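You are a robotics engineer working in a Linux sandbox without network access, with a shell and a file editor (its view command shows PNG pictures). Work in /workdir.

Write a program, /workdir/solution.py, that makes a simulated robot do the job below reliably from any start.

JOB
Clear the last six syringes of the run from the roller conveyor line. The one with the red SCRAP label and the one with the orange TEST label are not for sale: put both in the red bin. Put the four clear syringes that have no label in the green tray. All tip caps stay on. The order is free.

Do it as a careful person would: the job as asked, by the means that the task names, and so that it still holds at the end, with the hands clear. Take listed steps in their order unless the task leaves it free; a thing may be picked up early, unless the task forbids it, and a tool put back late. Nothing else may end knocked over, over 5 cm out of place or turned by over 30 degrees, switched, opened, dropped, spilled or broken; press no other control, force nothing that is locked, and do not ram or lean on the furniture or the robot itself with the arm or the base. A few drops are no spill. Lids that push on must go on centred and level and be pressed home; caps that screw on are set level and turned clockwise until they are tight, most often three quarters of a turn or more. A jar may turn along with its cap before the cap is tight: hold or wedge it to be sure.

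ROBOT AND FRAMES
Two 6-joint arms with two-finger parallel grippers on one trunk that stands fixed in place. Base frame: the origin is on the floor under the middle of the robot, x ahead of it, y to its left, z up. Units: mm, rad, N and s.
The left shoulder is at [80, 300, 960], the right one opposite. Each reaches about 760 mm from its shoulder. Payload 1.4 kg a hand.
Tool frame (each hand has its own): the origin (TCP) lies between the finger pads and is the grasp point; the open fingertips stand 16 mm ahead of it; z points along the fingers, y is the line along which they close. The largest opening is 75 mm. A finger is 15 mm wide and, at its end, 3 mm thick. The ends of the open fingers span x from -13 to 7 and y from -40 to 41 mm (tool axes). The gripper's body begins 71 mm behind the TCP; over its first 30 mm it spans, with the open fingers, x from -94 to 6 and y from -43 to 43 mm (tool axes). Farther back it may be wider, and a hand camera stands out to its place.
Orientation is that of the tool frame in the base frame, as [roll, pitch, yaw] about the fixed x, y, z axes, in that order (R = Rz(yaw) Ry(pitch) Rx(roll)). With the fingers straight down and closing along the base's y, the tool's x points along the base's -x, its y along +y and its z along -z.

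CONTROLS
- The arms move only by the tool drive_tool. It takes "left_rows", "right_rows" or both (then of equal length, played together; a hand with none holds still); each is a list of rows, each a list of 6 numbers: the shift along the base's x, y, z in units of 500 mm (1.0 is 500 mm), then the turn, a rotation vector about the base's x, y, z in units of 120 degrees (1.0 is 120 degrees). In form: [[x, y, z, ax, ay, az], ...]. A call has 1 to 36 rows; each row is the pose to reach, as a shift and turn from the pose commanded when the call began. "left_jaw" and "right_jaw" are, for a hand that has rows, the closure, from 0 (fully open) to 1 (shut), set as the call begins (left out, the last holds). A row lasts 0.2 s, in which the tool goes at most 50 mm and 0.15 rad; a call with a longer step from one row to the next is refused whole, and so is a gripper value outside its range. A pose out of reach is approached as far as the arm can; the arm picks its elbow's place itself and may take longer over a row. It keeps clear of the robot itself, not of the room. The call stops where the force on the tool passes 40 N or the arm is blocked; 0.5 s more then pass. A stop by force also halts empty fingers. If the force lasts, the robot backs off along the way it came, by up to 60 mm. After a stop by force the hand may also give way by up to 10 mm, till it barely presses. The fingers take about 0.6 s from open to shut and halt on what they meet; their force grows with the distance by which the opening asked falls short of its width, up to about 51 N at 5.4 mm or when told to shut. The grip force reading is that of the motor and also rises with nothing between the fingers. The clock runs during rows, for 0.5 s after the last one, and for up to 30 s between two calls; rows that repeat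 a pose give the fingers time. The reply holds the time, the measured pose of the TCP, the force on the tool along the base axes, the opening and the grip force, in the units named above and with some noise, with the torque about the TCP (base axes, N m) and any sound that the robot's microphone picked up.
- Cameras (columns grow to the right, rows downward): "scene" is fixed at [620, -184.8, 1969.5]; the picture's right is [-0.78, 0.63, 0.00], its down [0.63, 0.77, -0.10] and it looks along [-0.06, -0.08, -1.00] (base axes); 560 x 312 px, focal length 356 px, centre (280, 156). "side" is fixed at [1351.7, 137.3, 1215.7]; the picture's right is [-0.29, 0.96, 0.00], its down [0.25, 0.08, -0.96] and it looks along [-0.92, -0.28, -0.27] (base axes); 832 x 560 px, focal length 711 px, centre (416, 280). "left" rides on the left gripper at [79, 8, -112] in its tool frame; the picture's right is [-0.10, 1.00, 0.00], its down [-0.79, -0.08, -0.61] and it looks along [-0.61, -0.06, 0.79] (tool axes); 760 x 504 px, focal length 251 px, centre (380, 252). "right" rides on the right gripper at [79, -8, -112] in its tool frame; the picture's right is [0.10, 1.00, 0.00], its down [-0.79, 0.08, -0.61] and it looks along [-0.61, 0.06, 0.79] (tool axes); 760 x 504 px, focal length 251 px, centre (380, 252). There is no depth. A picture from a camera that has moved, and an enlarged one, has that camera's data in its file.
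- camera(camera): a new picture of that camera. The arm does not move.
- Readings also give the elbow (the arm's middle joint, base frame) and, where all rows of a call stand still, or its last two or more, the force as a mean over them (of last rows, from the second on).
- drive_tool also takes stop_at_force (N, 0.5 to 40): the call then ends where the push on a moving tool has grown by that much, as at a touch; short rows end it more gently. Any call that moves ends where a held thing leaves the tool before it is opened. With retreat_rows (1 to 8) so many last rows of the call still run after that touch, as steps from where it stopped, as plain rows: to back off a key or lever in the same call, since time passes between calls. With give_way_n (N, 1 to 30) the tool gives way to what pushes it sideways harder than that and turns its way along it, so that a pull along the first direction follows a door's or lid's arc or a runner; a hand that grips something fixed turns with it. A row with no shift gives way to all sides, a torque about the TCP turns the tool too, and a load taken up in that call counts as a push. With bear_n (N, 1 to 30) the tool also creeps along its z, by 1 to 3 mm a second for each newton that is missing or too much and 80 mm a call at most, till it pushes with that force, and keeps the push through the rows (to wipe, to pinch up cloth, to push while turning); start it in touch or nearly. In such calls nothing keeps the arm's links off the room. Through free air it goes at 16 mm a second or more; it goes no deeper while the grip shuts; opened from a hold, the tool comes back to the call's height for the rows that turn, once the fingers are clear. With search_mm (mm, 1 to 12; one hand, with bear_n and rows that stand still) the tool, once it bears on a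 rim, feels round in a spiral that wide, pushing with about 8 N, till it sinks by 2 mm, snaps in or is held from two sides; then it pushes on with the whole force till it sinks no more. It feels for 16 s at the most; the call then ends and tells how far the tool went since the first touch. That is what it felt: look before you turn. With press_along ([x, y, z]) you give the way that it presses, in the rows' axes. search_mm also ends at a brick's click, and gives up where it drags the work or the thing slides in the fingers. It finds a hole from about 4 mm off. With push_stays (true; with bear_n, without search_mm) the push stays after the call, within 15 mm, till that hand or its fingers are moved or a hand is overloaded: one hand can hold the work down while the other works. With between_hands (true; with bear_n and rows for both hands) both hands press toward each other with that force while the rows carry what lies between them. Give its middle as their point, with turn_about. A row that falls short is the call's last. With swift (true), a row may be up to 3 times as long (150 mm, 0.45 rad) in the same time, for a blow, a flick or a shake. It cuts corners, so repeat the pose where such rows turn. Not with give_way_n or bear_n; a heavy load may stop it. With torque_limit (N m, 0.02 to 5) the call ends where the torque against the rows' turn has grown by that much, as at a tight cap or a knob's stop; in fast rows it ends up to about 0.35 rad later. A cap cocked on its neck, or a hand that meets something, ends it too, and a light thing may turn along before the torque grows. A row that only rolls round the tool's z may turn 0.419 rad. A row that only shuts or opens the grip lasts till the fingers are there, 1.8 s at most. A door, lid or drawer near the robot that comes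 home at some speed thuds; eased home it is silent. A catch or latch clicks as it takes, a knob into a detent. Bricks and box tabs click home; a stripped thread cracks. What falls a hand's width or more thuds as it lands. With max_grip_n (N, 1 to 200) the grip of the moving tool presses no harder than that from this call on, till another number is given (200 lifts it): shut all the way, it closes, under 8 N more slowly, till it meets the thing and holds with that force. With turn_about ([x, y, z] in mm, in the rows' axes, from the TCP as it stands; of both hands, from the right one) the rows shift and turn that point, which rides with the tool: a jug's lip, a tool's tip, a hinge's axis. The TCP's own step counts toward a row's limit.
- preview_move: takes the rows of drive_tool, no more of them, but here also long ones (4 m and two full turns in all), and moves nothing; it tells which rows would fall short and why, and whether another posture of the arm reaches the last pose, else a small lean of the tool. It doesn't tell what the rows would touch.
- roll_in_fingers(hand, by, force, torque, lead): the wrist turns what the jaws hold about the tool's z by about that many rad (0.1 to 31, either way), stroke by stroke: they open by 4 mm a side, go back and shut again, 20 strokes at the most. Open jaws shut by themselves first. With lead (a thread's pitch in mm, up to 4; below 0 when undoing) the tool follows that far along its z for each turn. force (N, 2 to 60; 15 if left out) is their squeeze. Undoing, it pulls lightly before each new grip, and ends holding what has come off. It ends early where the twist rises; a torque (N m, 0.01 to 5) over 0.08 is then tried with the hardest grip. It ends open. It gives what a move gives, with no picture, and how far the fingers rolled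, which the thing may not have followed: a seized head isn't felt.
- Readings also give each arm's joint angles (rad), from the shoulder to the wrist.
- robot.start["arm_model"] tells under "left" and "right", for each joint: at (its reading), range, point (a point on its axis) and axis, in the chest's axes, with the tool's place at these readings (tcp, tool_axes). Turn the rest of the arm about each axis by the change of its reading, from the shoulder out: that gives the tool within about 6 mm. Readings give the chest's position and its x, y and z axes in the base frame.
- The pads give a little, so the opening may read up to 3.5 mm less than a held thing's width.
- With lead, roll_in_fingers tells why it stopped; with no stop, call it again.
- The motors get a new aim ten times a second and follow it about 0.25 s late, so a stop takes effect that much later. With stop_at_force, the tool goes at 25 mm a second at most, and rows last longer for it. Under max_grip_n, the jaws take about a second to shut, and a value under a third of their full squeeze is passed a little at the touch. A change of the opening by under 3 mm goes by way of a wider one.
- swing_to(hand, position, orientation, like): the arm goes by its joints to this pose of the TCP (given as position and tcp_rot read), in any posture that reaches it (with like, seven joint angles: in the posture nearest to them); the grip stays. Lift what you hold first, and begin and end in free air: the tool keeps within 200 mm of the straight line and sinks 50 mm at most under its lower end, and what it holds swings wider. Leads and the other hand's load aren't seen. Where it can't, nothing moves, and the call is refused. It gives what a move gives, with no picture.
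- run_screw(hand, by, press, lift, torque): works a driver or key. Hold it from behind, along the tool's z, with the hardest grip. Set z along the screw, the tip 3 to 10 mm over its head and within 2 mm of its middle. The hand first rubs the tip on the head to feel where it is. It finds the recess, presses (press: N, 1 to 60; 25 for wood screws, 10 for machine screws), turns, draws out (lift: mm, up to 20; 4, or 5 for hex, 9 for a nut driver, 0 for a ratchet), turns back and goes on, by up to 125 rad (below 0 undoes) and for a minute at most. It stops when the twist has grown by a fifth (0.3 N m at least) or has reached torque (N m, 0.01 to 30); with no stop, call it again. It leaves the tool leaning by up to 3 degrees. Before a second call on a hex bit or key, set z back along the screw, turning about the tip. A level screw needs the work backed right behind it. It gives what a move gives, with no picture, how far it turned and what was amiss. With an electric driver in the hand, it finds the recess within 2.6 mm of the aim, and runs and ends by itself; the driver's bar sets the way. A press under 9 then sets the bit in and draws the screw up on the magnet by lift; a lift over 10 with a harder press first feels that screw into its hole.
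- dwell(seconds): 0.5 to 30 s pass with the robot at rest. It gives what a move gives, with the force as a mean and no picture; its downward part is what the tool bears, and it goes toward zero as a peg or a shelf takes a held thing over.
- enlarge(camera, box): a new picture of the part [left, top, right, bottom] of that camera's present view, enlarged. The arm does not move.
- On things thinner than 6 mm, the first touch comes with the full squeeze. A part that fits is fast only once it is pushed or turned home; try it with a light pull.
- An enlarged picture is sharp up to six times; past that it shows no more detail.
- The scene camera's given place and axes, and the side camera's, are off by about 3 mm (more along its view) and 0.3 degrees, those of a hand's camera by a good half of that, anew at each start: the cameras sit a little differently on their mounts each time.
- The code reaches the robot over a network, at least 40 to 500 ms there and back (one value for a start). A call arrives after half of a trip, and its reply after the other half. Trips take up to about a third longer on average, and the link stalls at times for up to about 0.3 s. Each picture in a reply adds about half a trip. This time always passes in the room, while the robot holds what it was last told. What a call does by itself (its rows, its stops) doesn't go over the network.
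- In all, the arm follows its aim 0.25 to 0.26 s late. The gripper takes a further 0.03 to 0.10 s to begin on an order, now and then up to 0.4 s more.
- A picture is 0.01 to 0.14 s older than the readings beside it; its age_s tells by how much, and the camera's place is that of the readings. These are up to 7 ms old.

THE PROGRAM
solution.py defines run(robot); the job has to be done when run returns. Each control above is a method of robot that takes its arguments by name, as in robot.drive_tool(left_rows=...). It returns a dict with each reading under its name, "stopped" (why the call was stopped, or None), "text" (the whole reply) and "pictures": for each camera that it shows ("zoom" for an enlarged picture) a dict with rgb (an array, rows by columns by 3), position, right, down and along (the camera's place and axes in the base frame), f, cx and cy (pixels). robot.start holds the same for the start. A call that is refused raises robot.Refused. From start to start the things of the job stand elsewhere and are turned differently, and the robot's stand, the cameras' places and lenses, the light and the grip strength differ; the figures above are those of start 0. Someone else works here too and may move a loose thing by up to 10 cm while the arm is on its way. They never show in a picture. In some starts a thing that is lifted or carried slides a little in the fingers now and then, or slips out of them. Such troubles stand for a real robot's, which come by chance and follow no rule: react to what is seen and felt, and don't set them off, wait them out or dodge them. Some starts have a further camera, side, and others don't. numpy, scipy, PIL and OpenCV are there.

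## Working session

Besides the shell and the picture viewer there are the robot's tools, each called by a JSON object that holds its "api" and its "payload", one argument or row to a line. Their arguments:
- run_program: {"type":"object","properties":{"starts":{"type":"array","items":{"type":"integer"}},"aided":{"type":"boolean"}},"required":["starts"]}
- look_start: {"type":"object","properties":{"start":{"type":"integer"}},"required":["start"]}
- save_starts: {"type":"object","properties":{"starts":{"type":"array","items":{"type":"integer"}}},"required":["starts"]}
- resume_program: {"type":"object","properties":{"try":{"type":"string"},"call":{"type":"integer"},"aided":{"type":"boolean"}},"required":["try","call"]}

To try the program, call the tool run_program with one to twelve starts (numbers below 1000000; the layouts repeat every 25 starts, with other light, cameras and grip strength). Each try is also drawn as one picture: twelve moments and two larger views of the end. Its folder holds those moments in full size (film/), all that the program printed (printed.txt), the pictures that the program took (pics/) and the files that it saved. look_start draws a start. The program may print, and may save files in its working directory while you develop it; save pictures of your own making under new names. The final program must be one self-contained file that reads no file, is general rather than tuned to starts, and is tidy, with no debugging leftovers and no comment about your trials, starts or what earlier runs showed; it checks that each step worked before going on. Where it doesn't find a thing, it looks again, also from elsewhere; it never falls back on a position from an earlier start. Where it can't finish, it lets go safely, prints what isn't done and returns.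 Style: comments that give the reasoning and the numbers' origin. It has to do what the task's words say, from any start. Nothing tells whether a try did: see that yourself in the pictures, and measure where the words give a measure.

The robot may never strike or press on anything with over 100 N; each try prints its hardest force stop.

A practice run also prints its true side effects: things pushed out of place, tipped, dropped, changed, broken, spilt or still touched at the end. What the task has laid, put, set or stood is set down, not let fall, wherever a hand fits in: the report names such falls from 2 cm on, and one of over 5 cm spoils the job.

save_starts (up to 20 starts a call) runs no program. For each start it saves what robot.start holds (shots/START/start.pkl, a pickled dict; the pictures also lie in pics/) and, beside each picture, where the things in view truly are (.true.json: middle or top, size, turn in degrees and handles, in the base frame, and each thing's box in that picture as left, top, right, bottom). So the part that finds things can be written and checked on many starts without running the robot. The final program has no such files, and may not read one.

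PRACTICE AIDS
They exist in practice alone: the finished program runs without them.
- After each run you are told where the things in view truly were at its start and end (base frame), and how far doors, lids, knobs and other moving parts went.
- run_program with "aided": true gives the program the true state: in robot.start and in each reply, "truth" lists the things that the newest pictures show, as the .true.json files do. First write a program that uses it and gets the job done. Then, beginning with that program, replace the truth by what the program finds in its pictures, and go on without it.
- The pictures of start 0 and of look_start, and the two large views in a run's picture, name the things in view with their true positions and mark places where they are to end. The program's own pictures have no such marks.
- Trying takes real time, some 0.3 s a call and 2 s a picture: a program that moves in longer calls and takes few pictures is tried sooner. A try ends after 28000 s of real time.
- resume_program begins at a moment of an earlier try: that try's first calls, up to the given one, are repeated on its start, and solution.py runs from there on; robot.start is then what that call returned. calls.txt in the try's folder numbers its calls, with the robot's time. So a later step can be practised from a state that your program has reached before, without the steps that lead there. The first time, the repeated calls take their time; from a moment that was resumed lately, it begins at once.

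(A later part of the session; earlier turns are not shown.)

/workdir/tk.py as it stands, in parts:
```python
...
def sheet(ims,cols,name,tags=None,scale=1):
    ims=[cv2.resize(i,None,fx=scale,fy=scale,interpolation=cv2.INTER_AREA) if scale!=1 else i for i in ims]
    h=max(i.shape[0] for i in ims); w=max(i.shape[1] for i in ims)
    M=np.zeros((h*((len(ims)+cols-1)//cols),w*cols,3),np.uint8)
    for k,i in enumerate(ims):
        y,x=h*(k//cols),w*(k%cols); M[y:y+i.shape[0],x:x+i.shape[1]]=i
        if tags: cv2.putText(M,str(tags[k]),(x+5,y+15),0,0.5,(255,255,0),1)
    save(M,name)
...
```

View /workdir/view/a.png

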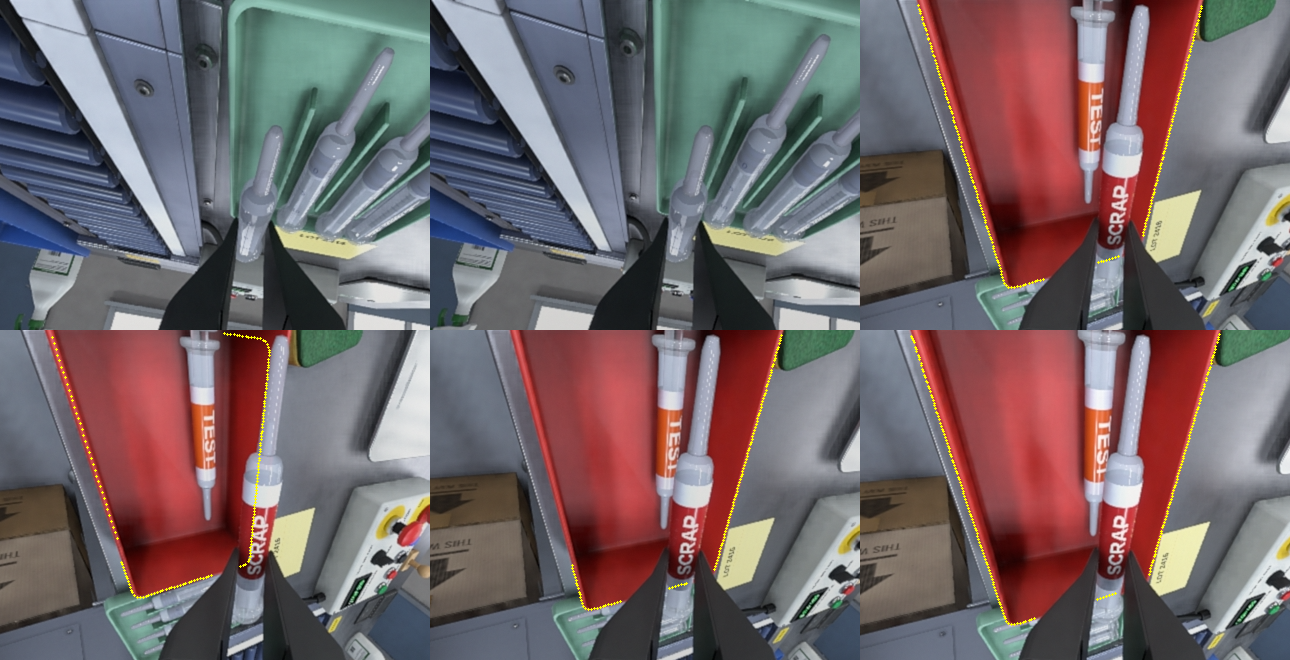

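{"api": "run_program", "payload": {
  "starts": [424,425,426,427,428,429,430,431,432,433,434,435]
}}

```text
start 424: the program ran to its end; ended at 324 s after 206 calls; force stops 0; side effects: none; picture: runs/031_start424/film.png
truly, at the start (base frame, mm): syringe middle [521.0, -568.0, 890.0], turned 0.0 degrees; syringe tray middle [626.0, -359.0, 870.0], turned -93.0 degrees; syringe middle [394.0, -567.0, 890.0], turned 0.0 degrees; syringe middle [331.0, -566.0, 890.0], turned 0.0 degrees; syringe middle [267.0, -567.0, 890.0], turned 0.0 degrees; test syringe middle [458.0, -563.0, 890.0], turned 180.0 degrees; reject bin middle [621.0, -175.0, 897.0], turned -88.0 degrees; scrap syringe middle [204.0, -563.0, 890.0], turned 180.0 degrees; syringe plunger middle [204.0, -584.0, 890.0], slid to -0.0 (shut 0.0, open 66.0); tip cap middle [203.0, -497.0, 890.0], turned 180.0 degrees; tip cap middle [267.0, -501.0, 891.0], turned 0.0 degrees; syringe plunger middle [267.0, -588.0, 890.0], slid to 0.0 (shut 0.0, open 66.0); tip cap middle [331.0, -500.0, 891.0], turned 0.0 degrees; syringe plunger middle [331.0, -587.0, 890.0], slid to 0.0 (shut 0.0, open 66.0); roller chain middle [346.0, -560.0, 879.0], slid to -0.0 (shut -4.0, open 36.0); tip cap middle [394.0, -501.0, 891.0], turned 0.0 degrees
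truly, at the end (base frame, mm): syringe middle [635.0, -374.0, 875.0], turned 88.0 degrees; syringe tray middle [626.0, -359.0, 870.0], turned -93.0 degrees; syringe middle [636.0, -340.0, 875.0], turned 84.0 degrees; syringe middle [637.0, -308.0, 875.0], turned 84.0 degrees; syringe middle [632.0, -408.0, 875.0], turned 88.0 degrees; test syringe middle [634.0, -165.0, 875.0], turned -86.0 degrees; reject bin middle [621.0, -175.0, 897.0], turned -88.0 degrees; scrap syringe middle [634.0, -201.0, 875.0], turned -87.0 degrees; tip cap middle [568.0, -167.0, 872.0], turned -86.0 degrees; tip cap middle [568.0, -206.0, 872.0], turned -87.0 degrees; tip cap middle [572.0, -305.0, 872.0], turned 84.0 degrees; tip cap middle [570.0, -337.0, 872.0], turned 84.0 degrees
truly, parts that move: syringe plunger slides from 0 (shut) to 66 (open) mm: -0 at the start, -0 to -0 on the way, 0 at the end; roller chain slides from -4 (shut) to 36 (open) mm: -0 at the start, -0 to -0 on the way, -0 at the end; conveyor emergency stop slides from 0 (shut) to 8 (open) mm: 0 at the start, 0 to 0 on the way, 0 at the end; speed dial turns from 0 (shut) to 100 (open) degrees: 50 at the start, 50 to 50 on the way, 50 at the end
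Done: 4 of 4 syringes seen in the green tray.
Done: 2 of 2 syringes seen in the red bin.

start 425: the program ran to its end; ended at 354 s after 254 calls; force stops 0; side effects: none; picture: runs/031_start425/film.png
truly, at the start (base frame, mm): syringe middle [770.0, -316.0, 890.0], turned 45.0 degrees; syringe tray middle [683.0, -89.0, 872.0], turned 115.0 degrees; syringe middle [680.0, -405.0, 890.0], turned 45.0 degrees; syringe middle [634.0, -450.0, 890.0], turned 45.0 degrees; syringe middle [589.0, -495.0, 890.0], turned 45.0 degrees; test syringe middle [722.0, -357.0, 890.0], turned -135.0 degrees; reject bin middle [573.0, 42.0, 897.0], turned 135.0 degrees; scrap syringe middle [542.0, -537.0, 890.0], turned -135.0 degrees; sponge middle [530.0, 219.0, 876.0]; tip cap middle [543.0, -448.0, 891.0], turned 45.0 degrees; tip cap middle [495.0, -490.0, 890.0], turned -135.0 degrees; tip cap middle [587.0, -403.0, 891.0], turned 45.0 degrees; tip cap middle [633.0, -359.0, 891.0], turned 45.0 degrees; tip cap middle [675.0, -311.0, 890.0], turned -135.0 degrees; roller chain middle [641.0, -434.0, 879.0], slid to -0.0 (shut -4.0, open 36.0); syringe plunger middle [604.0, -510.0, 890.0], slid to 0.0 (shut 0.0, open 66.0)
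truly, at the end (base frame, mm): syringe middle [668.0, -35.0, 875.0], turned 112.0 degrees; syringe tray middle [683.0, -89.0, 872.0], turned 115.0 degrees; syringe middle [683.0, -63.0, 876.0], turned 111.0 degrees; syringe middle [695.0, -95.0, 877.0], turned 110.0 degrees; syringe middle [712.0, -125.0, 878.0], turned 115.0 degrees; test syringe middle [577.0, 59.0, 875.0], turned -43.0 degrees; reject bin middle [572.0, 44.0, 897.0], turned 135.0 degrees; scrap syringe middle [600.0, 35.0, 875.0], turned -47.0 degrees; sponge middle [530.0, 219.0, 876.0]; syringe plunger middle [592.0, 74.0, 876.0], slid to 0.0 (shut 0.0, open 66.0); tip cap middle [530.0, 13.0, 872.0], turned -43.0 degrees; syringe plunger middle [615.0, 50.0, 876.0], slid to -0.0 (shut 0.0, open 66.0); kitchen scale middle [746.0, 350.0, 869.0], turned 135.0 degrees; tip cap middle [555.0, -13.0, 872.0], turned -47.0 degrees; tip cap middle [608.0, -63.0, 873.0], turned 112.0 degrees; tip cap middle [623.0, -92.0, 873.0], turned 111.0 degrees
truly, parts that move: roller chain slides from -4 (shut) to 36 (open) mm: -0 at the start, -0 to -0 on the way, -0 at the end; syringe plunger slides from 0 (shut) to 66 (open) mm: 0 at the start, 0 to 0 on the way, -0 at the end; conveyor emergency stop slides from 0 (shut) to 8 (open) mm: 0 at the start, 0 to 0 on the way, 0 at the end; kitchen scale tare button slides from 0 (shut) to 2 (open) mm: -0 at the start, -0 to -0 on the way, -0 at the end
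Done: 4 of 4 syringes seen in the green tray.
Done: 2 of 2 syringes seen in the red bin.

start 426: the program ran to its end; ended at 265 s after 200 calls; force stops 0; side effects: none; picture: runs/031_start426/film.png
truly, at the start (base frame, mm): syringe middle [521.0, -568.0, 890.0], turned 0.0 degrees; syringe tray middle [636.0, -345.0, 870.0], turned 179.0 degrees; syringe middle [394.0, -567.0, 890.0], turned 0.0 degrees; syringe middle [331.0, -566.0, 890.0], turned 0.0 degrees; syringe middle [267.0, -567.0, 890.0], turned 0.0 degrees; test syringe middle [458.0, -563.0, 890.0], turned 180.0 degrees; reject bin middle [635.0, -175.0, 897.0], turned 90.0 degrees; scrap syringe middle [204.0, -563.0, 890.0], turned 180.0 degrees; syringe plunger middle [204.0, -584.0, 890.0], slid to -0.0 (shut 0.0, open 66.0); tip cap middle [203.0, -497.0, 890.0], turned 180.0 degrees; syringe plunger middle [267.0, -588.0, 890.0], slid to 0.0 (shut 0.0, open 66.0); tip cap middle [267.0, -501.0, 891.0], turned 0.0 degrees; syringe plunger middle [331.0, -587.0, 890.0], slid to 0.0 (shut 0.0, open 66.0); tip cap middle [331.0, -500.0, 891.0], turned 0.0 degrees; roller chain middle [346.0, -560.0, 879.0], slid to -0.0 (shut -4.0, open 36.0); syringe plunger middle [394.0, -588.0, 890.0], slid to -0.0 (shut 0.0, open 66.0)
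truly, at the end (base frame, mm): syringe middle [584.0, -331.0, 875.0], turned 178.0 degrees; syringe tray middle [636.0, -345.0, 870.0], turned 179.0 degrees; syringe middle [620.0, -336.0, 875.0], turned 170.0 degrees; syringe middle [657.0, -350.0, 875.0], turned -4.0 degrees; syringe middle [687.0, -336.0, 875.0], turned 177.0 degrees; test syringe middle [649.0, -146.0, 875.0], turned -94.0 degrees; reject bin middle [635.0, -175.0, 897.0], turned 90.0 degrees; scrap syringe middle [648.0, -181.0, 875.0], turned -103.0 degrees; tip cap middle [584.0, -140.0, 872.0], turned -94.0 degrees; tip cap middle [584.0, -164.0, 872.0], turned -103.0 degrees; syringe plunger middle [585.0, -310.0, 876.0], slid to -0.0 (shut 0.0, open 66.0)
truly, parts that move: syringe plunger slides from 0 (shut) to 66 (open) mm: -0 at the start, -0 to -0 on the way, -0 at the end; roller chain slides from -4 (shut) to 36 (open) mm: -0 at the start, -0 to -0 on the way, -0 at the end; conveyor emergency stop slides from 0 (shut) to 8 (open) mm: 0 at the start, 0 to 0 on the way, 0 at the end; speed dial turns from 0 (shut) to 100 (open) degrees: 50 at the start, 50 to 50 on the way, 50 at the end
Done: 4 of 4 syringes seen in the green tray.
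Done: 2 of 2 syringes seen in the red bin.

start 427: the program ran to its end; ended at 278 s after 195 calls; force stops 0; side effects: none; picture: runs/031_start427/film.png
truly, at the start (base frame, mm): syringe middle [471.0, -568.0, 890.0], turned 0.0 degrees; syringe tray middle [585.0, -330.0, 870.0], turned 90.0 degrees; syringe middle [344.0, -567.0, 890.0], turned 0.0 degrees; syringe middle [281.0, -566.0, 890.0], turned 0.0 degrees; syringe middle [217.0, -567.0, 890.0], turned 0.0 degrees; test syringe middle [408.0, -563.0, 890.0], turned 180.0 degrees; reject bin middle [570.0, -168.0, 897.0], turned 79.0 degrees; scrap syringe middle [154.0, -563.0, 890.0], turned 180.0 degrees; syringe plunger middle [154.0, -584.0, 890.0], slid to -0.0 (shut 0.0, open 66.0); tip cap middle [153.0, -497.0, 890.0], turned 180.0 degrees; syringe plunger middle [217.0, -588.0, 890.0], slid to 0.0 (shut 0.0, open 66.0); tip cap middle [217.0, -501.0, 891.0], turned 0.0 degrees; syringe plunger middle [281.0, -587.0, 890.0], slid to 0.0 (shut 0.0, open 66.0); tip cap middle [281.0, -500.0, 891.0], turned 0.0 degrees; roller chain middle [296.0, -560.0, 879.0], slid to -0.0 (shut -4.0, open 36.0); syringe plunger middle [344.0, -588.0, 890.0], slid to -0.0 (shut 0.0, open 66.0)
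truly, at the end (base frame, mm): syringe middle [595.0, -313.0, 875.0], turned 92.0 degrees; syringe tray middle [585.0, -329.0, 870.0], turned 90.0 degrees; syringe middle [596.0, -346.0, 875.0], turned 89.0 degrees; syringe middle [592.0, -284.0, 875.0], turned 87.0 degrees; syringe middle [595.0, -375.0, 875.0], turned 91.0 degrees; test syringe middle [592.0, -141.0, 875.0], turned -96.0 degrees; reject bin middle [570.0, -168.0, 897.0], turned 79.0 degrees; scrap syringe middle [578.0, -205.0, 875.0], turned -44.0 degrees; tip cap middle [514.0, -188.0, 872.0], turned -44.0 degrees; tip cap middle [527.0, -127.0, 872.0], turned -96.0 degrees; tip cap middle [526.0, -283.0, 872.0], turned 87.0 degrees; tip cap middle [529.0, -312.0, 872.0], turned 92.0 degrees; syringe plunger middle [598.0, -211.0, 876.0], slid to 0.0 (shut 0.0, open 66.0); syringe plunger middle [612.0, -146.0, 876.0], slid to -0.0 (shut 0.0, open 66.0); sponge middle [680.0, -20.0, 876.0]; tip cap middle [530.0, -346.0, 872.0], turned 89.0 degrees
truly, parts that move: syringe plunger slides from 0 (shut) to 66 (open) mm: -0 at the start, -0 to -0 on the way, -0 at the end; roller chain slides from -4 (shut) to 36 (open) mm: -0 at the start, -0 to -0 on the way, -0 at the end; conveyor emergency stop slides from 0 (shut) to 8 (open) mm: 0 at the start, 0 to 0 on the way, 0 at the end; speed dial turns from 0 (shut) to 100 (open) degrees: 50 at the start, 50 to 50 on the way, 50 at the end; line main switch turns from 0 (shut) to 90 (open) degrees: 90 at the start, 90 to 90 on the way, 90 at the end
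Done: 4 of 4 syringes seen in the green tray.
Done: 2 of 2 syringes seen in the red bin.

start 428: the program ran to its end; ended at 395 s after 211 calls; force stops 0; side effects: none; picture: runs/031_start428/film.png
truly, at the start (base frame, mm): syringe middle [521.0, -568.0, 890.0], turned 0.0 degrees; syringe tray middle [622.0, -354.0, 872.0], turned -80.0 degrees; syringe middle [394.0, -567.0, 890.0], turned 0.0 degrees; syringe middle [331.0, -566.0, 890.0], turned 0.0 degrees; syringe middle [267.0, -567.0, 890.0], turned 0.0 degrees; test syringe middle [458.0, -563.0, 890.0], turned 180.0 degrees; reject bin middle [614.0, -161.0, 897.0], turned -86.0 degrees; scrap syringe middle [204.0, -563.0, 890.0], turned 180.0 degrees; tip cap middle [203.0, -497.0, 890.0], turned 180.0 degrees; syringe plunger middle [204.0, -584.0, 890.0], slid to -0.0 (shut 0.0, open 66.0); tip cap middle [267.0, -501.0, 891.0], turned 0.0 degrees; syringe plunger middle [267.0, -588.0, 890.0], slid to 0.0 (shut 0.0, open 66.0); tip cap middle [331.0, -500.0, 891.0], turned 0.0 degrees; syringe plunger middle [331.0, -587.0, 890.0], slid to 0.0 (shut 0.0, open 66.0); roller chain middle [346.0, -560.0, 879.0], slid to -0.0 (shut -4.0, open 36.0); tip cap middle [394.0, -501.0, 891.0], turned 0.0 degrees
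truly, at the end (base frame, mm): syringe middle [636.0, -367.0, 877.0], turned 102.0 degrees; syringe tray middle [622.0, -352.0, 872.0], turned -80.0 degrees; syringe middle [627.0, -332.0, 877.0], turned 98.0 degrees; syringe middle [642.0, -395.0, 877.0], turned 98.0 degrees; syringe middle [622.0, -300.0, 877.0], turned 102.0 degrees; test syringe middle [626.0, -162.0, 875.0], turned -81.0 degrees; reject bin middle [614.0, -161.0, 897.0], turned -86.0 degrees; scrap syringe middle [623.0, -122.0, 875.0], turned -91.0 degrees; tip cap middle [557.0, -120.0, 872.0], turned -91.0 degrees; tip cap middle [560.0, -167.0, 872.0], turned -81.0 degrees; tip cap middle [557.0, -313.0, 875.0], turned 102.0 degrees; tip cap middle [563.0, -344.0, 875.0], turned 98.0 degrees
truly, parts that move: syringe plunger slides from 0 (shut) to 66 (open) mm: -0 at the start, -0 to -0 on the way, 0 at the end; roller chain slides from -4 (shut) to 36 (open) mm: -0 at the start, -0 to -0 on the way, -0 at the end; conveyor emergency stop slides from 0 (shut) to 8 (open) mm: 0 at the start, 0 to 0 on the way, 0 at the end; speed dial turns from 0 (shut) to 100 (open) degrees: 50 at the start, 50 to 50 on the way, 50 at the end
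Done: 4 of 4 syringes seen in the green tray.
Done: 2 of 2 syringes seen in the red bin.

start 429: the program ran to its end; ended at 373 s after 235 calls; force stops 0; side effects: none; picture: runs/031_start429/film.png
truly, at the start (base frame, mm): syringe middle [521.0, -568.0, 890.0], turned 0.0 degrees; syringe tray middle [616.0, -343.0, 872.0], turned 68.0 degrees; syringe middle [394.0, -567.0, 890.0], turned 0.0 degrees; syringe middle [331.0, -566.0, 890.0], turned 0.0 degrees; syringe middle [267.0, -567.0, 890.0], turned 0.0 degrees; test syringe middle [458.0, -563.0, 890.0], turned 180.0 degrees; reject bin middle [704.0, -154.0, 897.0], turned 92.0 degrees; scrap syringe middle [204.0, -563.0, 890.0], turned 180.0 degrees; syringe plunger middle [204.0, -584.0, 890.0], slid to -0.0 (shut 0.0, open 66.0); tip cap middle [203.0, -497.0, 890.0], turned 180.0 degrees; tip cap middle [267.0, -501.0, 891.0], turned 0.0 degrees; syringe plunger middle [267.0, -588.0, 890.0], slid to 0.0 (shut 0.0, open 66.0); syringe plunger middle [331.0, -587.0, 890.0], slid to 0.0 (shut 0.0, open 66.0); tip cap middle [331.0, -500.0, 891.0], turned 0.0 degrees; roller chain middle [346.0, -560.0, 879.0], slid to -0.0 (shut -4.0, open 36.0); tip cap middle [394.0, -501.0, 891.0], turned 0.0 degrees
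truly, at the end (base frame, mm): syringe middle [632.0, -325.0, 876.0], turned 69.0 degrees; syringe tray middle [616.0, -343.0, 872.0], turned 68.0 degrees; syringe middle [617.0, -355.0, 877.0], turned 65.0 degrees; syringe middle [607.0, -387.0, 878.0], turned 61.0 degrees; syringe middle [644.0, -293.0, 875.0], turned 66.0 degrees; test syringe middle [713.0, -140.0, 875.0], turned -85.0 degrees; reject bin middle [704.0, -154.0, 897.0], turned 92.0 degrees; scrap syringe middle [715.0, -173.0, 875.0], turned -88.0 degrees; tip cap middle [584.0, -265.0, 873.0], turned 66.0 degrees; tip cap middle [570.0, -300.0, 873.0], turned 69.0 degrees; tip cap middle [556.0, -330.0, 874.0], turned 65.0 degrees; tip cap middle [546.0, -363.0, 875.0], turned 61.0 degrees
truly, parts that move: syringe plunger slides from 0 (shut) to 66 (open) mm: -0 at the start, -0 to -0 on the way, -0 at the end; roller chain slides from -4 (shut) to 36 (open) mm: -0 at the start, -0 to -0 on the way, -0 at the end; conveyor emergency stop slides from 0 (shut) to 8 (open) mm: 0 at the start, 0 to 0 on the way, 0 at the end; speed dial turns from 0 (shut) to 100 (open) degrees: 50 at the start, 50 to 50 on the way, 50 at the end
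Done: 4 of 4 syringes seen in the green tray.
Done: 2 of 2 syringes seen in the red bin.

start 430: the program ran to its end; ended at 417 s after 407 calls; force stops 0; side effects: syringe on the floor; syringe/cap on the floor; syringe on the floor; syringe/cap on the floor; tray was pushed out of place; tray was dropped, not set down; picture: runs/031_start430/film.png
truly, at the start (base frame, mm): syringe middle [521.0, -568.0, 890.0], turned 0.0 degrees; syringe tray middle [608.0, -349.0, 870.0], turned -97.0 degrees; syringe middle [394.0, -567.0, 890.0], turned 0.0 degrees; syringe middle [331.0, -566.0, 890.0], turned 0.0 degrees; syringe middle [267.0, -567.0, 890.0], turned 0.0 degrees; test syringe middle [458.0, -563.0, 890.0], turned 180.0 degrees; reject bin middle [635.0, -175.0, 897.0], turned 90.0 degrees; scrap syringe middle [204.0, -563.0, 890.0], turned 180.0 degrees; syringe plunger middle [204.0, -584.0, 890.0], slid to -0.0 (shut 0.0, open 66.0); tip cap middle [203.0, -497.0, 890.0], turned 180.0 degrees; syringe plunger middle [267.0, -588.0, 890.0], slid to 0.0 (shut 0.0, open 66.0); tip cap middle [267.0, -501.0, 891.0], turned 0.0 degrees; syringe plunger middle [331.0, -587.0, 890.0], slid to 0.0 (shut 0.0, open 66.0); tip cap middle [331.0, -500.0, 891.0], turned 0.0 degrees; roller chain middle [346.0, -560.0, 879.0], slid to -0.0 (shut -4.0, open 36.0); syringe plunger middle [394.0, -588.0, 890.0], slid to -0.0 (shut 0.0, open 66.0)
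truly, at the end (base frame, mm): syringe middle [424.0, -314.0, 11.0], turned -43.0 degrees; syringe tray middle [369.0, -99.0, 10.0], turned -110.0 degrees; syringe middle [458.0, -488.0, 11.0], turned -159.0 degrees; syringe middle [331.0, -566.0, 890.0], turned 0.0 degrees; syringe middle [267.0, -567.0, 890.0], turned 0.0 degrees; test syringe middle [651.0, -139.0, 875.0], turned -88.0 degrees; reject bin middle [633.0, -169.0, 897.0], turned 87.0 degrees; scrap syringe middle [204.0, -563.0, 890.0], turned -180.0 degrees; syringe plunger middle [267.0, -588.0, 890.0], slid to 0.0 (shut 0.0, open 66.0); syringe plunger middle [204.0, -584.0, 890.0], slid to 0.0 (shut 0.0, open 66.0); tip cap middle [267.0, -501.0, 890.0], turned 0.0 degrees; syringe plunger middle [331.0, -587.0, 890.0], slid to 0.0 (shut 0.0, open 66.0); tip cap middle [204.0, -497.0, 890.0], turned 180.0 degrees; tip cap middle [331.0, -500.0, 891.0], turned 0.0 degrees; roller chain middle [346.0, -560.0, 879.0], slid to -0.0 (shut -4.0, open 36.0)
truly, parts that move: syringe plunger slides from 0 (shut) to 66 (open) mm: -0 at the start, -0 to -0 on the way, 0 at the end; roller chain slides from -4 (shut) to 36 (open) mm: -0 at the start, -0 to -0 on the way, -0 at the end; conveyor emergency stop slides from 0 (shut) to 8 (open) mm: 0 at the start, 0 to 0 on the way, 0 at the end; speed dial turns from 0 (shut) to 100 (open) degrees: 50 at the start, 50 to 50 on the way, 50 at the end
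Backing off, since the conveyor, the tray or the bin was not found.
Backing off, since the conveyor, the tray or the bin was not found.
Backing off, since the conveyor, the tray or the bin was not found.
Backing off, since the conveyor, the tray or the bin was not found.
Backing off, since the conveyor, the tray or the bin was not found.
Backing off, since the conveyor, the tray or the bin was not found.
Backing off, since the conveyor, the tray or the bin was not found.
Backing off, since the conveyor, the tray or the bin was not found.
Backing off, since the conveyor, the tray or the bin was not found.
Backing off, since the conveyor, the tray or the bin was not found.
Backing off, since the conveyor, the tray or the bin was not found.
NOT DONE: 1 of 4 syringes seen in the green tray.
NOT DONE: 1 of 2 syringes seen in the red bin.

start 431: the program ran to its end; ended at 320 s after 196 calls; force stops 0; side effects: none; picture: runs/031_start431/film.png
truly, at the start (base frame, mm): syringe middle [471.0, -568.0, 890.0], turned 0.0 degrees; syringe tray middle [568.0, -341.0, 870.0], turned 2.0 degrees; syringe middle [344.0, -567.0, 890.0], turned 0.0 degrees; syringe middle [281.0, -566.0, 890.0], turned 0.0 degrees; syringe middle [217.0, -567.0, 890.0], turned 0.0 degrees; test syringe middle [408.0, -563.0, 890.0], turned 180.0 degrees; reject bin middle [585.0, -175.0, 897.0], turned 90.0 degrees; scrap syringe middle [154.0, -563.0, 890.0], turned 180.0 degrees; tip cap middle [153.0, -497.0, 890.0], turned 180.0 degrees; syringe plunger middle [154.0, -584.0, 890.0], slid to -0.0 (shut 0.0, open 66.0); tip cap middle [217.0, -501.0, 891.0], turned 0.0 degrees; syringe plunger middle [217.0, -588.0, 890.0], slid to 0.0 (shut 0.0, open 66.0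); tip cap middle [281.0, -500.0, 891.0], turned 0.0 degrees; syringe plunger middle [281.0, -587.0, 890.0], slid to 0.0 (shut 0.0, open 66.0); roller chain middle [296.0, -560.0, 879.0], slid to -0.0 (shut -4.0, open 36.0); tip cap middle [344.0, -501.0, 891.0], turned 0.0 degrees
truly, at the end (base frame, mm): syringe middle [553.0, -349.0, 875.0], turned 4.0 degrees; syringe tray middle [568.0, -341.0, 870.0], turned 2.0 degrees; syringe middle [523.0, -348.0, 875.0], turned -2.0 degrees; syringe middle [586.0, -330.0, 875.0], turned 174.0 degrees; syringe middle [616.0, -348.0, 875.0], turned 7.0 degrees; test syringe middle [595.0, -148.0, 875.0], turned -89.0 degrees; reject bin middle [585.0, -175.0, 897.0], turned 90.0 degrees; scrap syringe middle [595.0, -194.0, 875.0], turned -96.0 degrees; tip cap middle [529.0, -148.0, 872.0], turned -89.0 degrees; tip cap middle [530.0, -186.0, 872.0], turned -96.0 degrees; tip cap middle [520.0, -282.0, 872.0], turned -2.0 degrees; tip cap middle [549.0, -283.0, 872.0], turned 4.0 degrees; syringe plunger middle [524.0, -369.0, 876.0], slid to 0.0 (shut 0.0, open 66.0); syringe plunger middle [616.0, -148.0, 876.0], slid to -0.0 (shut 0.0, open 66.0); sponge middle [680.0, -20.0, 876.0]; syringe plunger middle [616.0, -197.0, 876.0], slid to -0.0 (shut 0.0, open 66.0)
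truly, parts that move: syringe plunger slides from 0 (shut) to 66 (open) mm: -0 at the start, -0 to -0 on the way, -0 at the end; roller chain slides from -4 (shut) to 36 (open) mm: -0 at the start, -0 to -0 on the way, -0 at the end; conveyor emergency stop slides from 0 (shut) to 8 (open) mm: 0 at the start, 0 to 0 on the way, 0 at the end; speed dial turns from 0 (shut) to 100 (open) degrees: 50 at the start, 50 to 50 on the way, 50 at the end
Done: 4 of 4 syringes seen in the green tray.
Done: 2 of 2 syringes seen in the red bin.

start 432: the program ran to its end; ended at 280 s after 194 calls; force stops 0; side effects: none; picture: runs/031_start432/film.png
truly, at the start (base frame, mm): syringe middle [471.0, -568.0, 890.0], turned 0.0 degrees; syringe tray middle [585.0, -330.0, 870.0], turned 90.0 degrees; syringe middle [344.0, -567.0, 890.0], turned 0.0 degrees; syringe middle [281.0, -566.0, 890.0], turned 0.0 degrees; syringe middle [217.0, -567.0, 890.0], turned 0.0 degrees; test syringe middle [408.0, -563.0, 890.0], turned 180.0 degrees; reject bin middle [567.0, -170.0, 897.0], turned 98.0 degrees; scrap syringe middle [154.0, -563.0, 890.0], turned 180.0 degrees; tip cap middle [153.0, -497.0, 890.0], turned 180.0 degrees; syringe plunger middle [154.0, -584.0, 890.0], slid to -0.0 (shut 0.0, open 66.0); tip cap middle [217.0, -501.0, 891.0], turned 0.0 degrees; syringe plunger middle [217.0, -588.0, 890.0], slid to 0.0 (shut 0.0, open 66.0); tip cap middle [281.0, -500.0, 891.0], turned 0.0 degrees; syringe plunger middle [281.0, -587.0, 890.0], slid to 0.0 (shut 0.0, open 66.0); roller chain middle [296.0, -560.0, 879.0], slid to -0.0 (shut -4.0, open 36.0); tip cap middle [344.0, -501.0, 891.0], turned 0.0 degrees
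truly, at the end (base frame, mm): syringe middle [595.0, -311.0, 875.0], turned 92.0 degrees; syringe tray middle [585.0, -330.0, 870.0], turned 90.0 degrees; syringe middle [595.0, -346.0, 875.0], turned 88.0 degrees; syringe middle [596.0, -376.0, 875.0], turned 89.0 degrees; syringe middle [593.0, -282.0, 875.0], turned 90.0 degrees; test syringe middle [572.0, -140.0, 875.0], turned -78.0 degrees; reject bin middle [567.0, -170.0, 897.0], turned 98.0 degrees; scrap syringe middle [577.0, -178.0, 875.0], turned -81.0 degrees; tip cap middle [507.0, -152.0, 872.0], turned -78.0 degrees; tip cap middle [512.0, -187.0, 872.0], turned -81.0 degrees; tip cap middle [527.0, -283.0, 872.0], turned 90.0 degrees; tip cap middle [529.0, -312.0, 872.0], turned 92.0 degrees; syringe plunger middle [592.0, -137.0, 876.0], slid to -0.0 (shut 0.0, open 66.0); syringe plunger middle [598.0, -175.0, 876.0], slid to 0.0 (shut 0.0, open 66.0); tip cap middle [529.0, -346.0, 872.0], turned 88.0 degrees; sponge middle [680.0, -20.0, 876.0]
truly, parts that move: syringe plunger slides from 0 (shut) to 66 (open) mm: -0 at the start, -0 to -0 on the way, 0 at the end; roller chain slides from -4 (shut) to 36 (open) mm: -0 at the start, -0 to -0 on the way, -0 at the end; conveyor emergency stop slides from 0 (shut) to 8 (open) mm: 0 at the start, 0 to 0 on the way, 0 at the end; speed dial turns from 0 (shut) to 100 (open) degrees: 50 at the start, 50 to 50 on the way, 50 at the end
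Done: 4 of 4 syringes seen in the green tray.
Done: 2 of 2 syringes seen in the red bin.

start 433: the program ran to its end; ended at 307 s after 213 calls; force stops 0; side effects: none; picture: runs/031_start433/film.png
truly, at the start (base frame, mm): syringe middle [521.0, -568.0, 890.0], turned 0.0 degrees; syringe tray middle [613.0, -341.0, 870.0], turned 106.0 degrees; syringe middle [394.0, -567.0, 890.0], turned 0.0 degrees; syringe middle [331.0, -566.0, 890.0], turned 0.0 degrees; syringe middle [267.0, -567.0, 890.0], turned 0.0 degrees; test syringe middle [458.0, -563.0, 890.0], turned 180.0 degrees; reject bin middle [635.0, -175.0, 897.0], turned 90.0 degrees; scrap syringe middle [204.0, -563.0, 890.0], turned 180.0 degrees; tip cap middle [203.0, -497.0, 890.0], turned 180.0 degrees; syringe plunger middle [204.0, -584.0, 890.0], slid to -0.0 (shut 0.0, open 66.0); tip cap middle [267.0, -501.0, 891.0], turned 0.0 degrees; syringe plunger middle [267.0, -588.0, 890.0], slid to 0.0 (shut 0.0, open 66.0); tip cap middle [331.0, -500.0, 891.0], turned 0.0 degrees; syringe plunger middle [331.0, -587.0, 890.0], slid to 0.0 (shut 0.0, open 66.0); roller chain middle [346.0, -560.0, 879.0], slid to -0.0 (shut -4.0, open 36.0); tip cap middle [394.0, -501.0, 891.0], turned 0.0 degrees
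truly, at the end (base frame, mm): syringe middle [627.0, -354.0, 875.0], turned 106.0 degrees; syringe tray middle [615.0, -343.0, 870.0], turned 105.0 degrees; syringe middle [619.0, -318.0, 875.0], turned 100.0 degrees; syringe middle [637.0, -385.0, 875.0], turned 96.0 degrees; syringe middle [610.0, -293.0, 875.0], turned 106.0 degrees; test syringe middle [649.0, -174.0, 875.0], turned -76.0 degrees; reject bin middle [635.0, -176.0, 897.0], turned 90.0 degrees; scrap syringe middle [649.0, -209.0, 875.0], turned -91.0 degrees; tip cap middle [583.0, -172.0, 872.0], turned -76.0 degrees; tip cap middle [583.0, -209.0, 872.0], turned -91.0 degrees; tip cap middle [547.0, -310.0, 872.0], turned 106.0 degrees; tip cap middle [556.0, -335.0, 872.0], turned 100.0 degrees; tip cap middle [564.0, -372.0, 872.0], turned 106.0 degrees
truly, parts that move: syringe plunger slides from 0 (shut) to 66 (open) mm: -0 at the start, -0 to -0 on the way, -0 at the end; roller chain slides from -4 (shut) to 36 (open) mm: -0 at the start, -0 to -0 on the way, -0 at the end; conveyor emergency stop slides from 0 (shut) to 8 (open) mm: 0 at the start, 0 to 0 on the way, 0 at the end; speed dial turns from 0 (shut) to 100 (open) degrees: 50 at the start, 50 to 50 on the way, 50 at the end
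Done: 4 of 4 syringes seen in the green tray.
Done: 2 of 2 syringes seen in the red bin.

start 434: the program ran to its end; ended at 272 s after 198 calls; force stops 0; side effects: none; picture: runs/031_start434/film.png
truly, at the start (base frame, mm): syringe middle [521.0, -618.0, 890.0], turned 0.0 degrees; syringe tray middle [619.0, -377.0, 870.0], turned -109.0 degrees; syringe middle [394.0, -617.0, 890.0], turned 0.0 degrees; syringe middle [331.0, -616.0, 890.0], turned 0.0 degrees; syringe middle [267.0, -617.0, 890.0], turned 0.0 degrees; test syringe middle [458.0, -613.0, 890.0], turned 180.0 degrees; reject bin middle [599.0, -142.0, 897.0], turned -176.0 degrees; scrap syringe middle [204.0, -613.0, 890.0], turned 180.0 degrees; tip cap middle [203.0, -547.0, 890.0], turned 180.0 degrees; syringe plunger middle [204.0, -634.0, 890.0], slid to -0.0 (shut 0.0, open 66.0); tip cap middle [267.0, -551.0, 891.0], turned 0.0 degrees; syringe plunger middle [267.0, -638.0, 890.0], slid to 0.0 (shut 0.0, open 66.0); tip cap middle [331.0, -550.0, 891.0], turned 0.0 degrees; syringe plunger middle [331.0, -637.0, 890.0], slid to 0.0 (shut 0.0, open 66.0); roller chain middle [346.0, -610.0, 879.0], slid to -0.0 (shut -4.0, open 36.0); tip cap middle [394.0, -551.0, 891.0], turned 0.0 degrees
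truly, at the end (base frame, mm): syringe middle [633.0, -368.0, 875.0], turned 78.0 degrees; syringe tray middle [619.0, -377.0, 870.0], turned -109.0 degrees; syringe middle [649.0, -330.0, 875.0], turned 68.0 degrees; syringe middle [609.0, -430.0, 875.0], turned 68.0 degrees; syringe middle [617.0, -400.0, 875.0], turned 75.0 degrees; test syringe middle [627.0, -124.0, 875.0], turned 5.0 degrees; reject bin middle [599.0, -142.0, 897.0], turned -176.0 degrees; scrap syringe middle [597.0, -155.0, 875.0], turned -177.0 degrees; tip cap middle [597.0, -89.0, 872.0], turned -177.0 degrees; syringe plunger middle [598.0, -176.0, 876.0], slid to 0.0 (shut 0.0, open 66.0); syringe plunger middle [625.0, -103.0, 876.0], slid to -0.0 (shut 0.0, open 66.0); tip cap middle [586.0, -309.0, 872.0], turned 68.0 degrees; tip cap middle [571.0, -344.0, 872.0], turned 78.0 degrees; tip cap middle [633.0, -189.0, 872.0], turned 5.0 degrees
truly, parts that move: syringe plunger slides from 0 (shut) to 66 (open) mm: -0 at the start, -0 to -0 on the way, -0 at the end; roller chain slides from -4 (shut) to 36 (open) mm: -0 at the start, -0 to -0 on the way, -0 at the end; conveyor emergency stop slides from 0 (shut) to 8 (open) mm: 0 at the start, 0 to 0 on the way, 0 at the end; speed dial turns from 0 (shut) to 100 (open) degrees: 50 at the start, 50 to 50 on the way, 50 at the end
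Done: 4 of 4 syringes seen in the green tray.
Done: 2 of 2 syringes seen in the red bin.

start 435: the program ran to its end; ended at 320 s after 196 calls; force stops 0; side effects: none; picture: runs/031_start435/film.png
truly, at the start (base frame, mm): syringe middle [521.0, -568.0, 890.0], turned 0.0 degrees; syringe tray middle [621.0, -348.0, 872.0], turned -178.0 degrees; syringe middle [394.0, -567.0, 890.0], turned 0.0 degrees; syringe middle [331.0, -566.0, 890.0], turned 0.0 degrees; syringe middle [267.0, -567.0, 890.0], turned 0.0 degrees; test syringe middle [458.0, -563.0, 890.0], turned 180.0 degrees; reject bin middle [626.0, -175.0, 897.0], turned -91.0 degrees; scrap syringe middle [204.0, -563.0, 890.0], turned 180.0 degrees; tip cap middle [203.0, -497.0, 890.0], turned 180.0 degrees; syringe plunger middle [204.0, -584.0, 890.0], slid to -0.0 (shut 0.0, open 66.0); tip cap middle [267.0, -501.0, 891.0], turned 0.0 degrees; syringe plunger middle [267.0, -588.0, 890.0], slid to 0.0 (shut 0.0, open 66.0); tip cap middle [331.0, -500.0, 891.0], turned 0.0 degrees; syringe plunger middle [331.0, -587.0, 890.0], slid to 0.0 (shut 0.0, open 66.0); roller chain middle [346.0, -560.0, 879.0], slid to -0.0 (shut -4.0, open 36.0); tip cap middle [394.0, -501.0, 891.0], turned 0.0 degrees
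truly, at the end (base frame, mm): syringe middle [601.0, -337.0, 876.0], turned -178.0 degrees; syringe tray middle [619.0, -347.0, 872.0], turned -178.0 degrees; syringe middle [567.0, -356.0, 877.0], turned 0.0 degrees; syringe middle [635.0, -336.0, 876.0], turned 7.0 degrees; syringe middle [664.0, -334.0, 876.0], turned -178.0 degrees; test syringe middle [639.0, -164.0, 875.0], turned -90.0 degrees; reject bin middle [626.0, -175.0, 897.0], turned -91.0 degrees; scrap syringe middle [641.0, -197.0, 875.0], turned -90.0 degrees; tip cap middle [573.0, -163.0, 872.0], turned -90.0 degrees; tip cap middle [575.0, -198.0, 872.0], turned -90.0 degrees; tip cap middle [565.0, -290.0, 873.0], turned 0.0 degrees; syringe plunger middle [600.0, -315.0, 877.0], slid to 0.0 (shut 0.0, open 66.0); syringe plunger middle [568.0, -377.0, 878.0], slid to 0.0 (shut 0.0, open 66.0)
truly, parts that move: syringe plunger slides from 0 (shut) to 66 (open) mm: -0 at the start, -0 to -0 on the way, 0 at the end; roller chain slides from -4 (shut) to 36 (open) mm: -0 at the start, -0 to -0 on the way, -0 at the end; conveyor emergency stop slides from 0 (shut) to 8 (open) mm: 0 at the start, 0 to 0 on the way, 0 at the end; speed dial turns from 0 (shut) to 100 (open) degrees: 50 at the start, 50 to 50 on the way, 50 at the end
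Done: 4 of 4 syringes seen in the green tray.
Done: 2 of 2 syringes seen in the red bin.
```

```bash
cd /workdir && md5sum solution.py && ls runs/031_start430/pics | grep png | head -60 | tr '\n' ' '; echo; sed -n 1,125p runs/031_start430/calls.txt | awk '{printf "%s:%s:%s  ", $1,$2,$4}'; ls runs/031_start430/film
```

```text
5b8a5a926494318dd4f364905140415c  solution.py
000_left.png 000_right.png 000_scene.png 000_side.png 002_scene.png 003_zoom.png 004_zoom.png 005_zoom.png 006_zoom.png 007_zoom.png 008_zoom.png 009_zoom.png 010_zoom.png 011_zoom.png 014_right.png 017_right.png 023_right.png 027_right.png 031_right.png 040_scene.png 041_zoom.png 042_zoom.png 043_zoom.png 044_zoom.png 045_zoom.png 046_zoom.png 047_zoom.png 048_zoom.png 051_right.png 054_right.png 060_right.png 064_right.png 068_right.png 083_scene.png 084_zoom.png 085_zoom.png 086_zoom.png 087_zoom.png 088_zoom.png 089_zoom.png 090_zoom.png 091_zoom.png 094_right.png 097_right.png 103_right.png 107_right.png 111_right.png 119_scene.png 120_zoom.png 121_zoom.png 122_zoom.png 123_zoom.png 124_zoom.png 125_zoom.png 126_zoom.png 127_zoom.png 129_scene.png 130_zoom.png 131_zoom.png 132_zoom.png 
1:4.9:drive_tool  2:5.1:camera  3:5.3:enlarge  4:5.5:enlarge  5:5.7:enlarge  6:6.0:enlarge  7:6.2:enlarge  8:6.4:enlarge  9:6.7:enlarge  10:6.9:enlarge  11:7.1:enlarge  12:16.8:drive_tool  13:16.9:camera  14:18.7:drive_tool  15:19.9:drive_tool  16:20.1:camera  17:21.5:drive_tool  18:24.6:drive_tool  19:27.0:drive_tool  20:28.7:drive_tool  21:28.9:camera  22:30.2:drive_tool  23:34.1:drive_tool  24:34.2:camera  25:35.7:drive_tool  26:36.9:drive_tool  27:37.1:camera  28:38.5:drive_tool  29:39.7:drive_tool  30:41.0:drive_tool  31:42.8:drive_tool  32:44.5:drive_tool  33:49.0:drive_tool  34:49.1:camera  35:49.3:enlarge  36:49.6:enlarge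  37:49.8:enlarge  38:50.0:enlarge  39:50.2:enlarge  40:50.5:enlarge  41:50.7:enlarge  42:51.0:enlarge  43:61.1:drive_tool  44:61.2:camera  45:62.4:drive_tool  46:63.7:drive_tool  47:63.8:camera  48:65.2:drive_tool  49:67.9:drive_tool  50:70.4:drive_tool  51:72.0:drive_tool  52:72.2:camera  53:75.1:drive_tool  54:79.6:drive_tool  55:79.7:camera  56:81.2:drive_tool  57:82.5:drive_tool  58:82.6:camera  59:84.2:drive_tool  60:85.2:drive_tool  61:86.5:drive_tool  62:87.7:drive_tool  63:89.0:drive_tool  64:90.0:drive_tool  65:91.3:drive_tool  66:92.4:drive_tool  67:94.2:drive_tool  68:97.1:drive_tool  69:101.5:drive_tool  70:101.7:camera  71:101.9:enlarge  72:102.2:enlarge  73:102.4:enlarge  74:102.6:enlarge  75:102.8:enlarge  76:103.1:enlarge  77:103.3:enlarge  78:103.5:enlarge  79:111.7:drive_tool  80:111.9:camera  81:113.1:drive_tool  82:114.3:drive_tool  83:114.5:camera  84:116.1:drive_tool  85:118.8:drive_tool  86:121.2:drive_tool  87:122.9:drive_tool  88:123.0:camera  89:126.0:drive_tool  90:129.9:drive_tool  91:130.1:camera  92:131.6:drive_tool  93:132.8:drive_tool  94:133.0:camera  95:134.4:drive_tool  96:135.7:drive_tool  97:136.7:drive_tool  98:139.2:drive_tool  99:140.9:drive_tool  100:145.7:drive_tool  101:145.9:camera  102:146.1:enlarge  103:146.3:enlarge  104:146.6:enlarge  105:146.8:enlarge  106:147.0:enlarge  107:147.3:enlarge  108:147.5:enlarge  109:147.7:enlarge  110:151.1:drive_tool  111:151.3:camera  112:151.5:enlarge  113:151.7:enlarge  114:151.9:enlarge  115:152.2:enlarge  116:152.4:enlarge  117:152.6:enlarge  118:152.9:enlarge  119:153.1:enlarge  120:156.0:drive_tool  121:156.1:camera  122:159.3:drive_tool  123:159.5:camera  124:162.8:drive_tool  125:162.9:camera  00_0s.png
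01_41s.png
02_68s.png
03_102s.png
04_146s.png
05_188s.png
06_221s.png
07_271s.png
08_321s.png
09_372s.png
10_377s.png
11_417s.png
```

View /workdir/runs/031_start430/film.png

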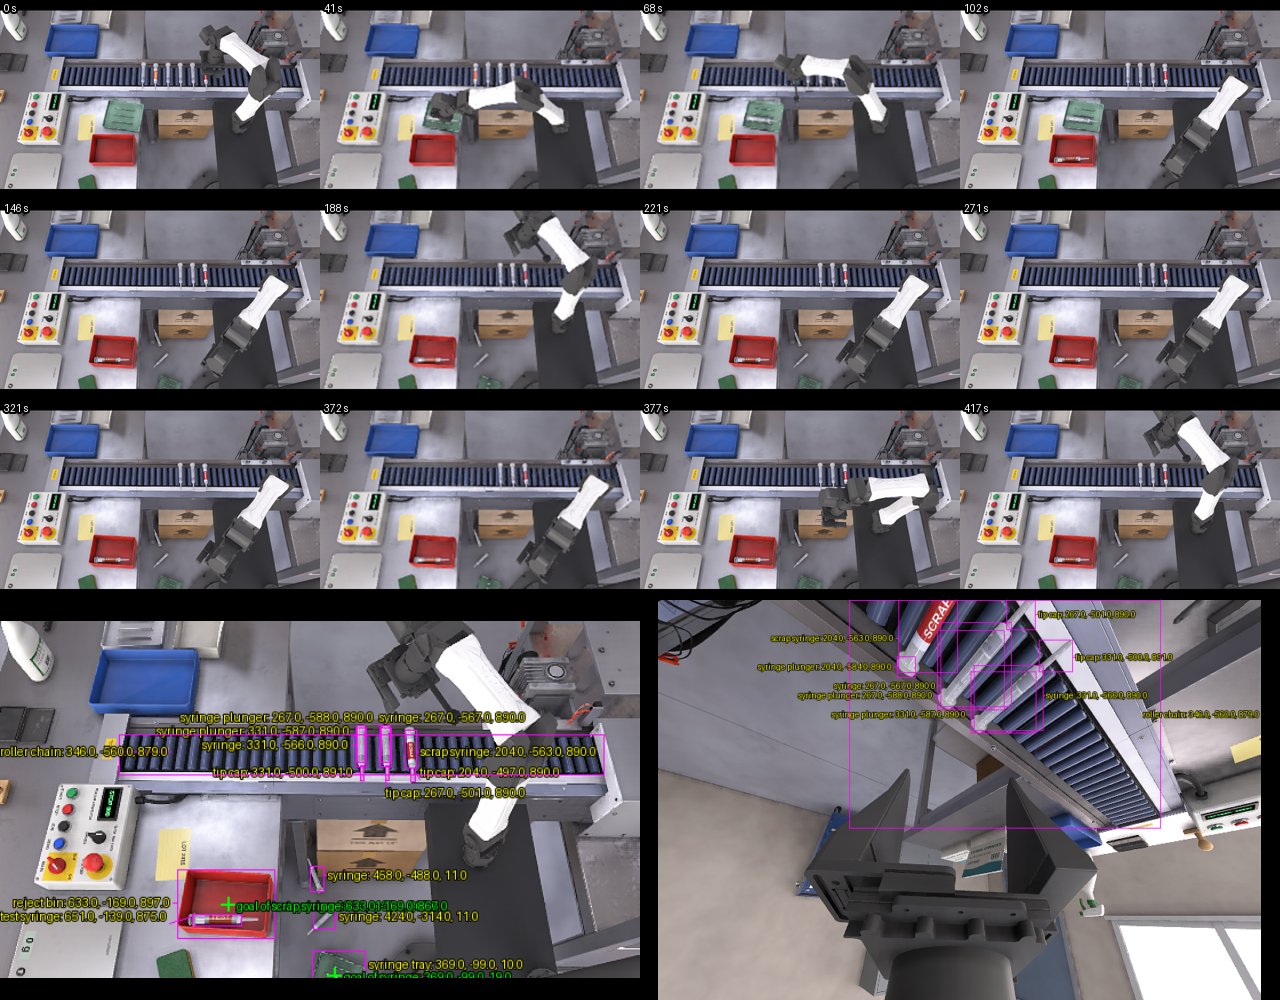

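```bash
cd /workdir && python3 -c "
import tk,numpy as np
from PIL import Image
N=(27,31,107,111)
ims=[np.array(Image.open(f'runs/031_start430/pics/{n:03d}_right.png').convert('RGB')) for n in N]
tk.sheet(ims,2,'a',tags=N)
"; cat runs/031_start430/pics/107_right.json runs/031_start430/pics/111_right.json; echo; cat src/dev.py dev.py 2>/dev/null | head -120
```

```text
{"position": [477.1, -354.2, 1025.3], "right": [0.0825, 0.9963, -0.022], "down": [0.3263, -0.0062, 0.9453], "along": [0.9417, -0.0852, -0.3256], "f": 251.2, "cx": 380.0, "cy": 252.0, "age_s": 0.025}{"position": [476.2, -353.7, 980.9], "right": [0.0807, 0.9966, -0.0138], "down": [0.3889, -0.0187, 0.9211], "along": [0.9177, -0.0796, -0.3891], "f": 251.2, "cx": 380.0, "cy": 252.0, "age_s": 0.047}

# ---- development only
import pickle, time
LOG=[]; NOTE=[]; VERB=True
def note(*a):
    print('%5.1f'%NOW[0],*a,file=open('notes.txt','a'))
    if a[0] in ('CALL',): print('%5.1f'%NOW[0],*a)
NOW=[0.0]
class Spy:
    def __init__(s,r): s.r=r; s.start=r.start; s.Refused=r.Refused; s.truth=r.start.get('truth'); s.n=0
    def __getattr__(s,name):
        def call(**kw):
            r=getattr(s.r,name)(**kw); s.n+=1
            NOW[0]=r.get('time',NOW[0])
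            if r.get('truth'): s.truth=r['truth']
            e={k:v for k,v in r.items() if k!='pictures'}; e['pics']={k:{**p,'rgb':cv2.imencode('.jpg',p['rgb'],[cv2.IMWRITE_JPEG_QUALITY,95,cv2.IMWRITE_JPEG_SAMPLING_FACTOR,cv2.IMWRITE_JPEG_SAMPLING_FACTOR_444])[1]} for k,p in (r.get('pictures') or {}).items()}
            LOG.append(dict(n=s.n,name=name,kw=kw,**e))
            if r.get('stopped') or 'sound' in r.get('text','').lower() or 'hear' in r.get('text','').lower(): note('CALL',s.n,r.get('stopped'),r['text'][r['text'].find('heard'):][:60])
            return r
        return call
_fit=fit_edges; FITS=[]
def fit_edges(view,edges_at,freedom,pivot,restarts=0):
    import sys
    F=_fit(view,edges_at,freedom,pivot,restarts); who=sys._getframe(1).f_code.co_name
    if who in('locate_hand','fit_syringe'): who=sys._getframe(2).f_code.co_name+'*'
    if view.rgb.shape[1]>1000 or who.startswith('<gen'):
        if not who.startswith('<gen'): note(' fit -',who,'%.2f %.2f'%(F.support,F.weakest))
        return F
    im=view.rgb.copy(); e=edges_at(F.move)
    if e is not None and len(e.points):
        for p,r in zip(view.pixels(e.points),responses(view,e,2)[:,1:4].max(1)): cv2.circle(im,tuple(np.int32(np.round(p))),1,(0,255,0) if r>.25 else (255,0,255),-1)
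    txt='%s %.2f %.2f %s %s'%(who,F.support,F.weakest,(carry(F.move,pivot[None])[0]-pivot).round(1),np.degrees(turn_of(F.move[:3,:3])).round(1))
    cv2.imwrite('fit%03d.jpg'%len(FITS),cv2.putText(im[...,::-1].copy(),'%d '%len(FITS)+txt,(5,im.shape[0]-8),0,.5,(0,255,255),1)); note(' fit',len(FITS),txt); FITS.append(txt)
    return F
import copy
_look=Arm.look; JOB=[]; _init=Job.__init__
def init(s,r): JOB.append(s); _init(s,r)
def look(s):
    j=JOB[0]; v=_look(s); c=j.cell
    LOG[-1]['state']=copy.deepcopy(dict(shift=s.shift,twist=s.twist,width=s.width,hold=j.hold,held=j.held and (j.held.pose,j.held.labelled),line=c.line,boxes={b.name:T for b,T in c.boxes.items()},syr=[(y.pose,y.labelled) for y in c.syringes],fit=len(FITS))); return v
Arm.look=look; Job.__init__=init
_run=run
def run(robot):
    robot=Spy(robot)
    try: _run(robot)
    finally: pickle.dump(dict(start={k:v for k,v in robot.start.items()},log=LOG),open('log.pkl','wb'))
```

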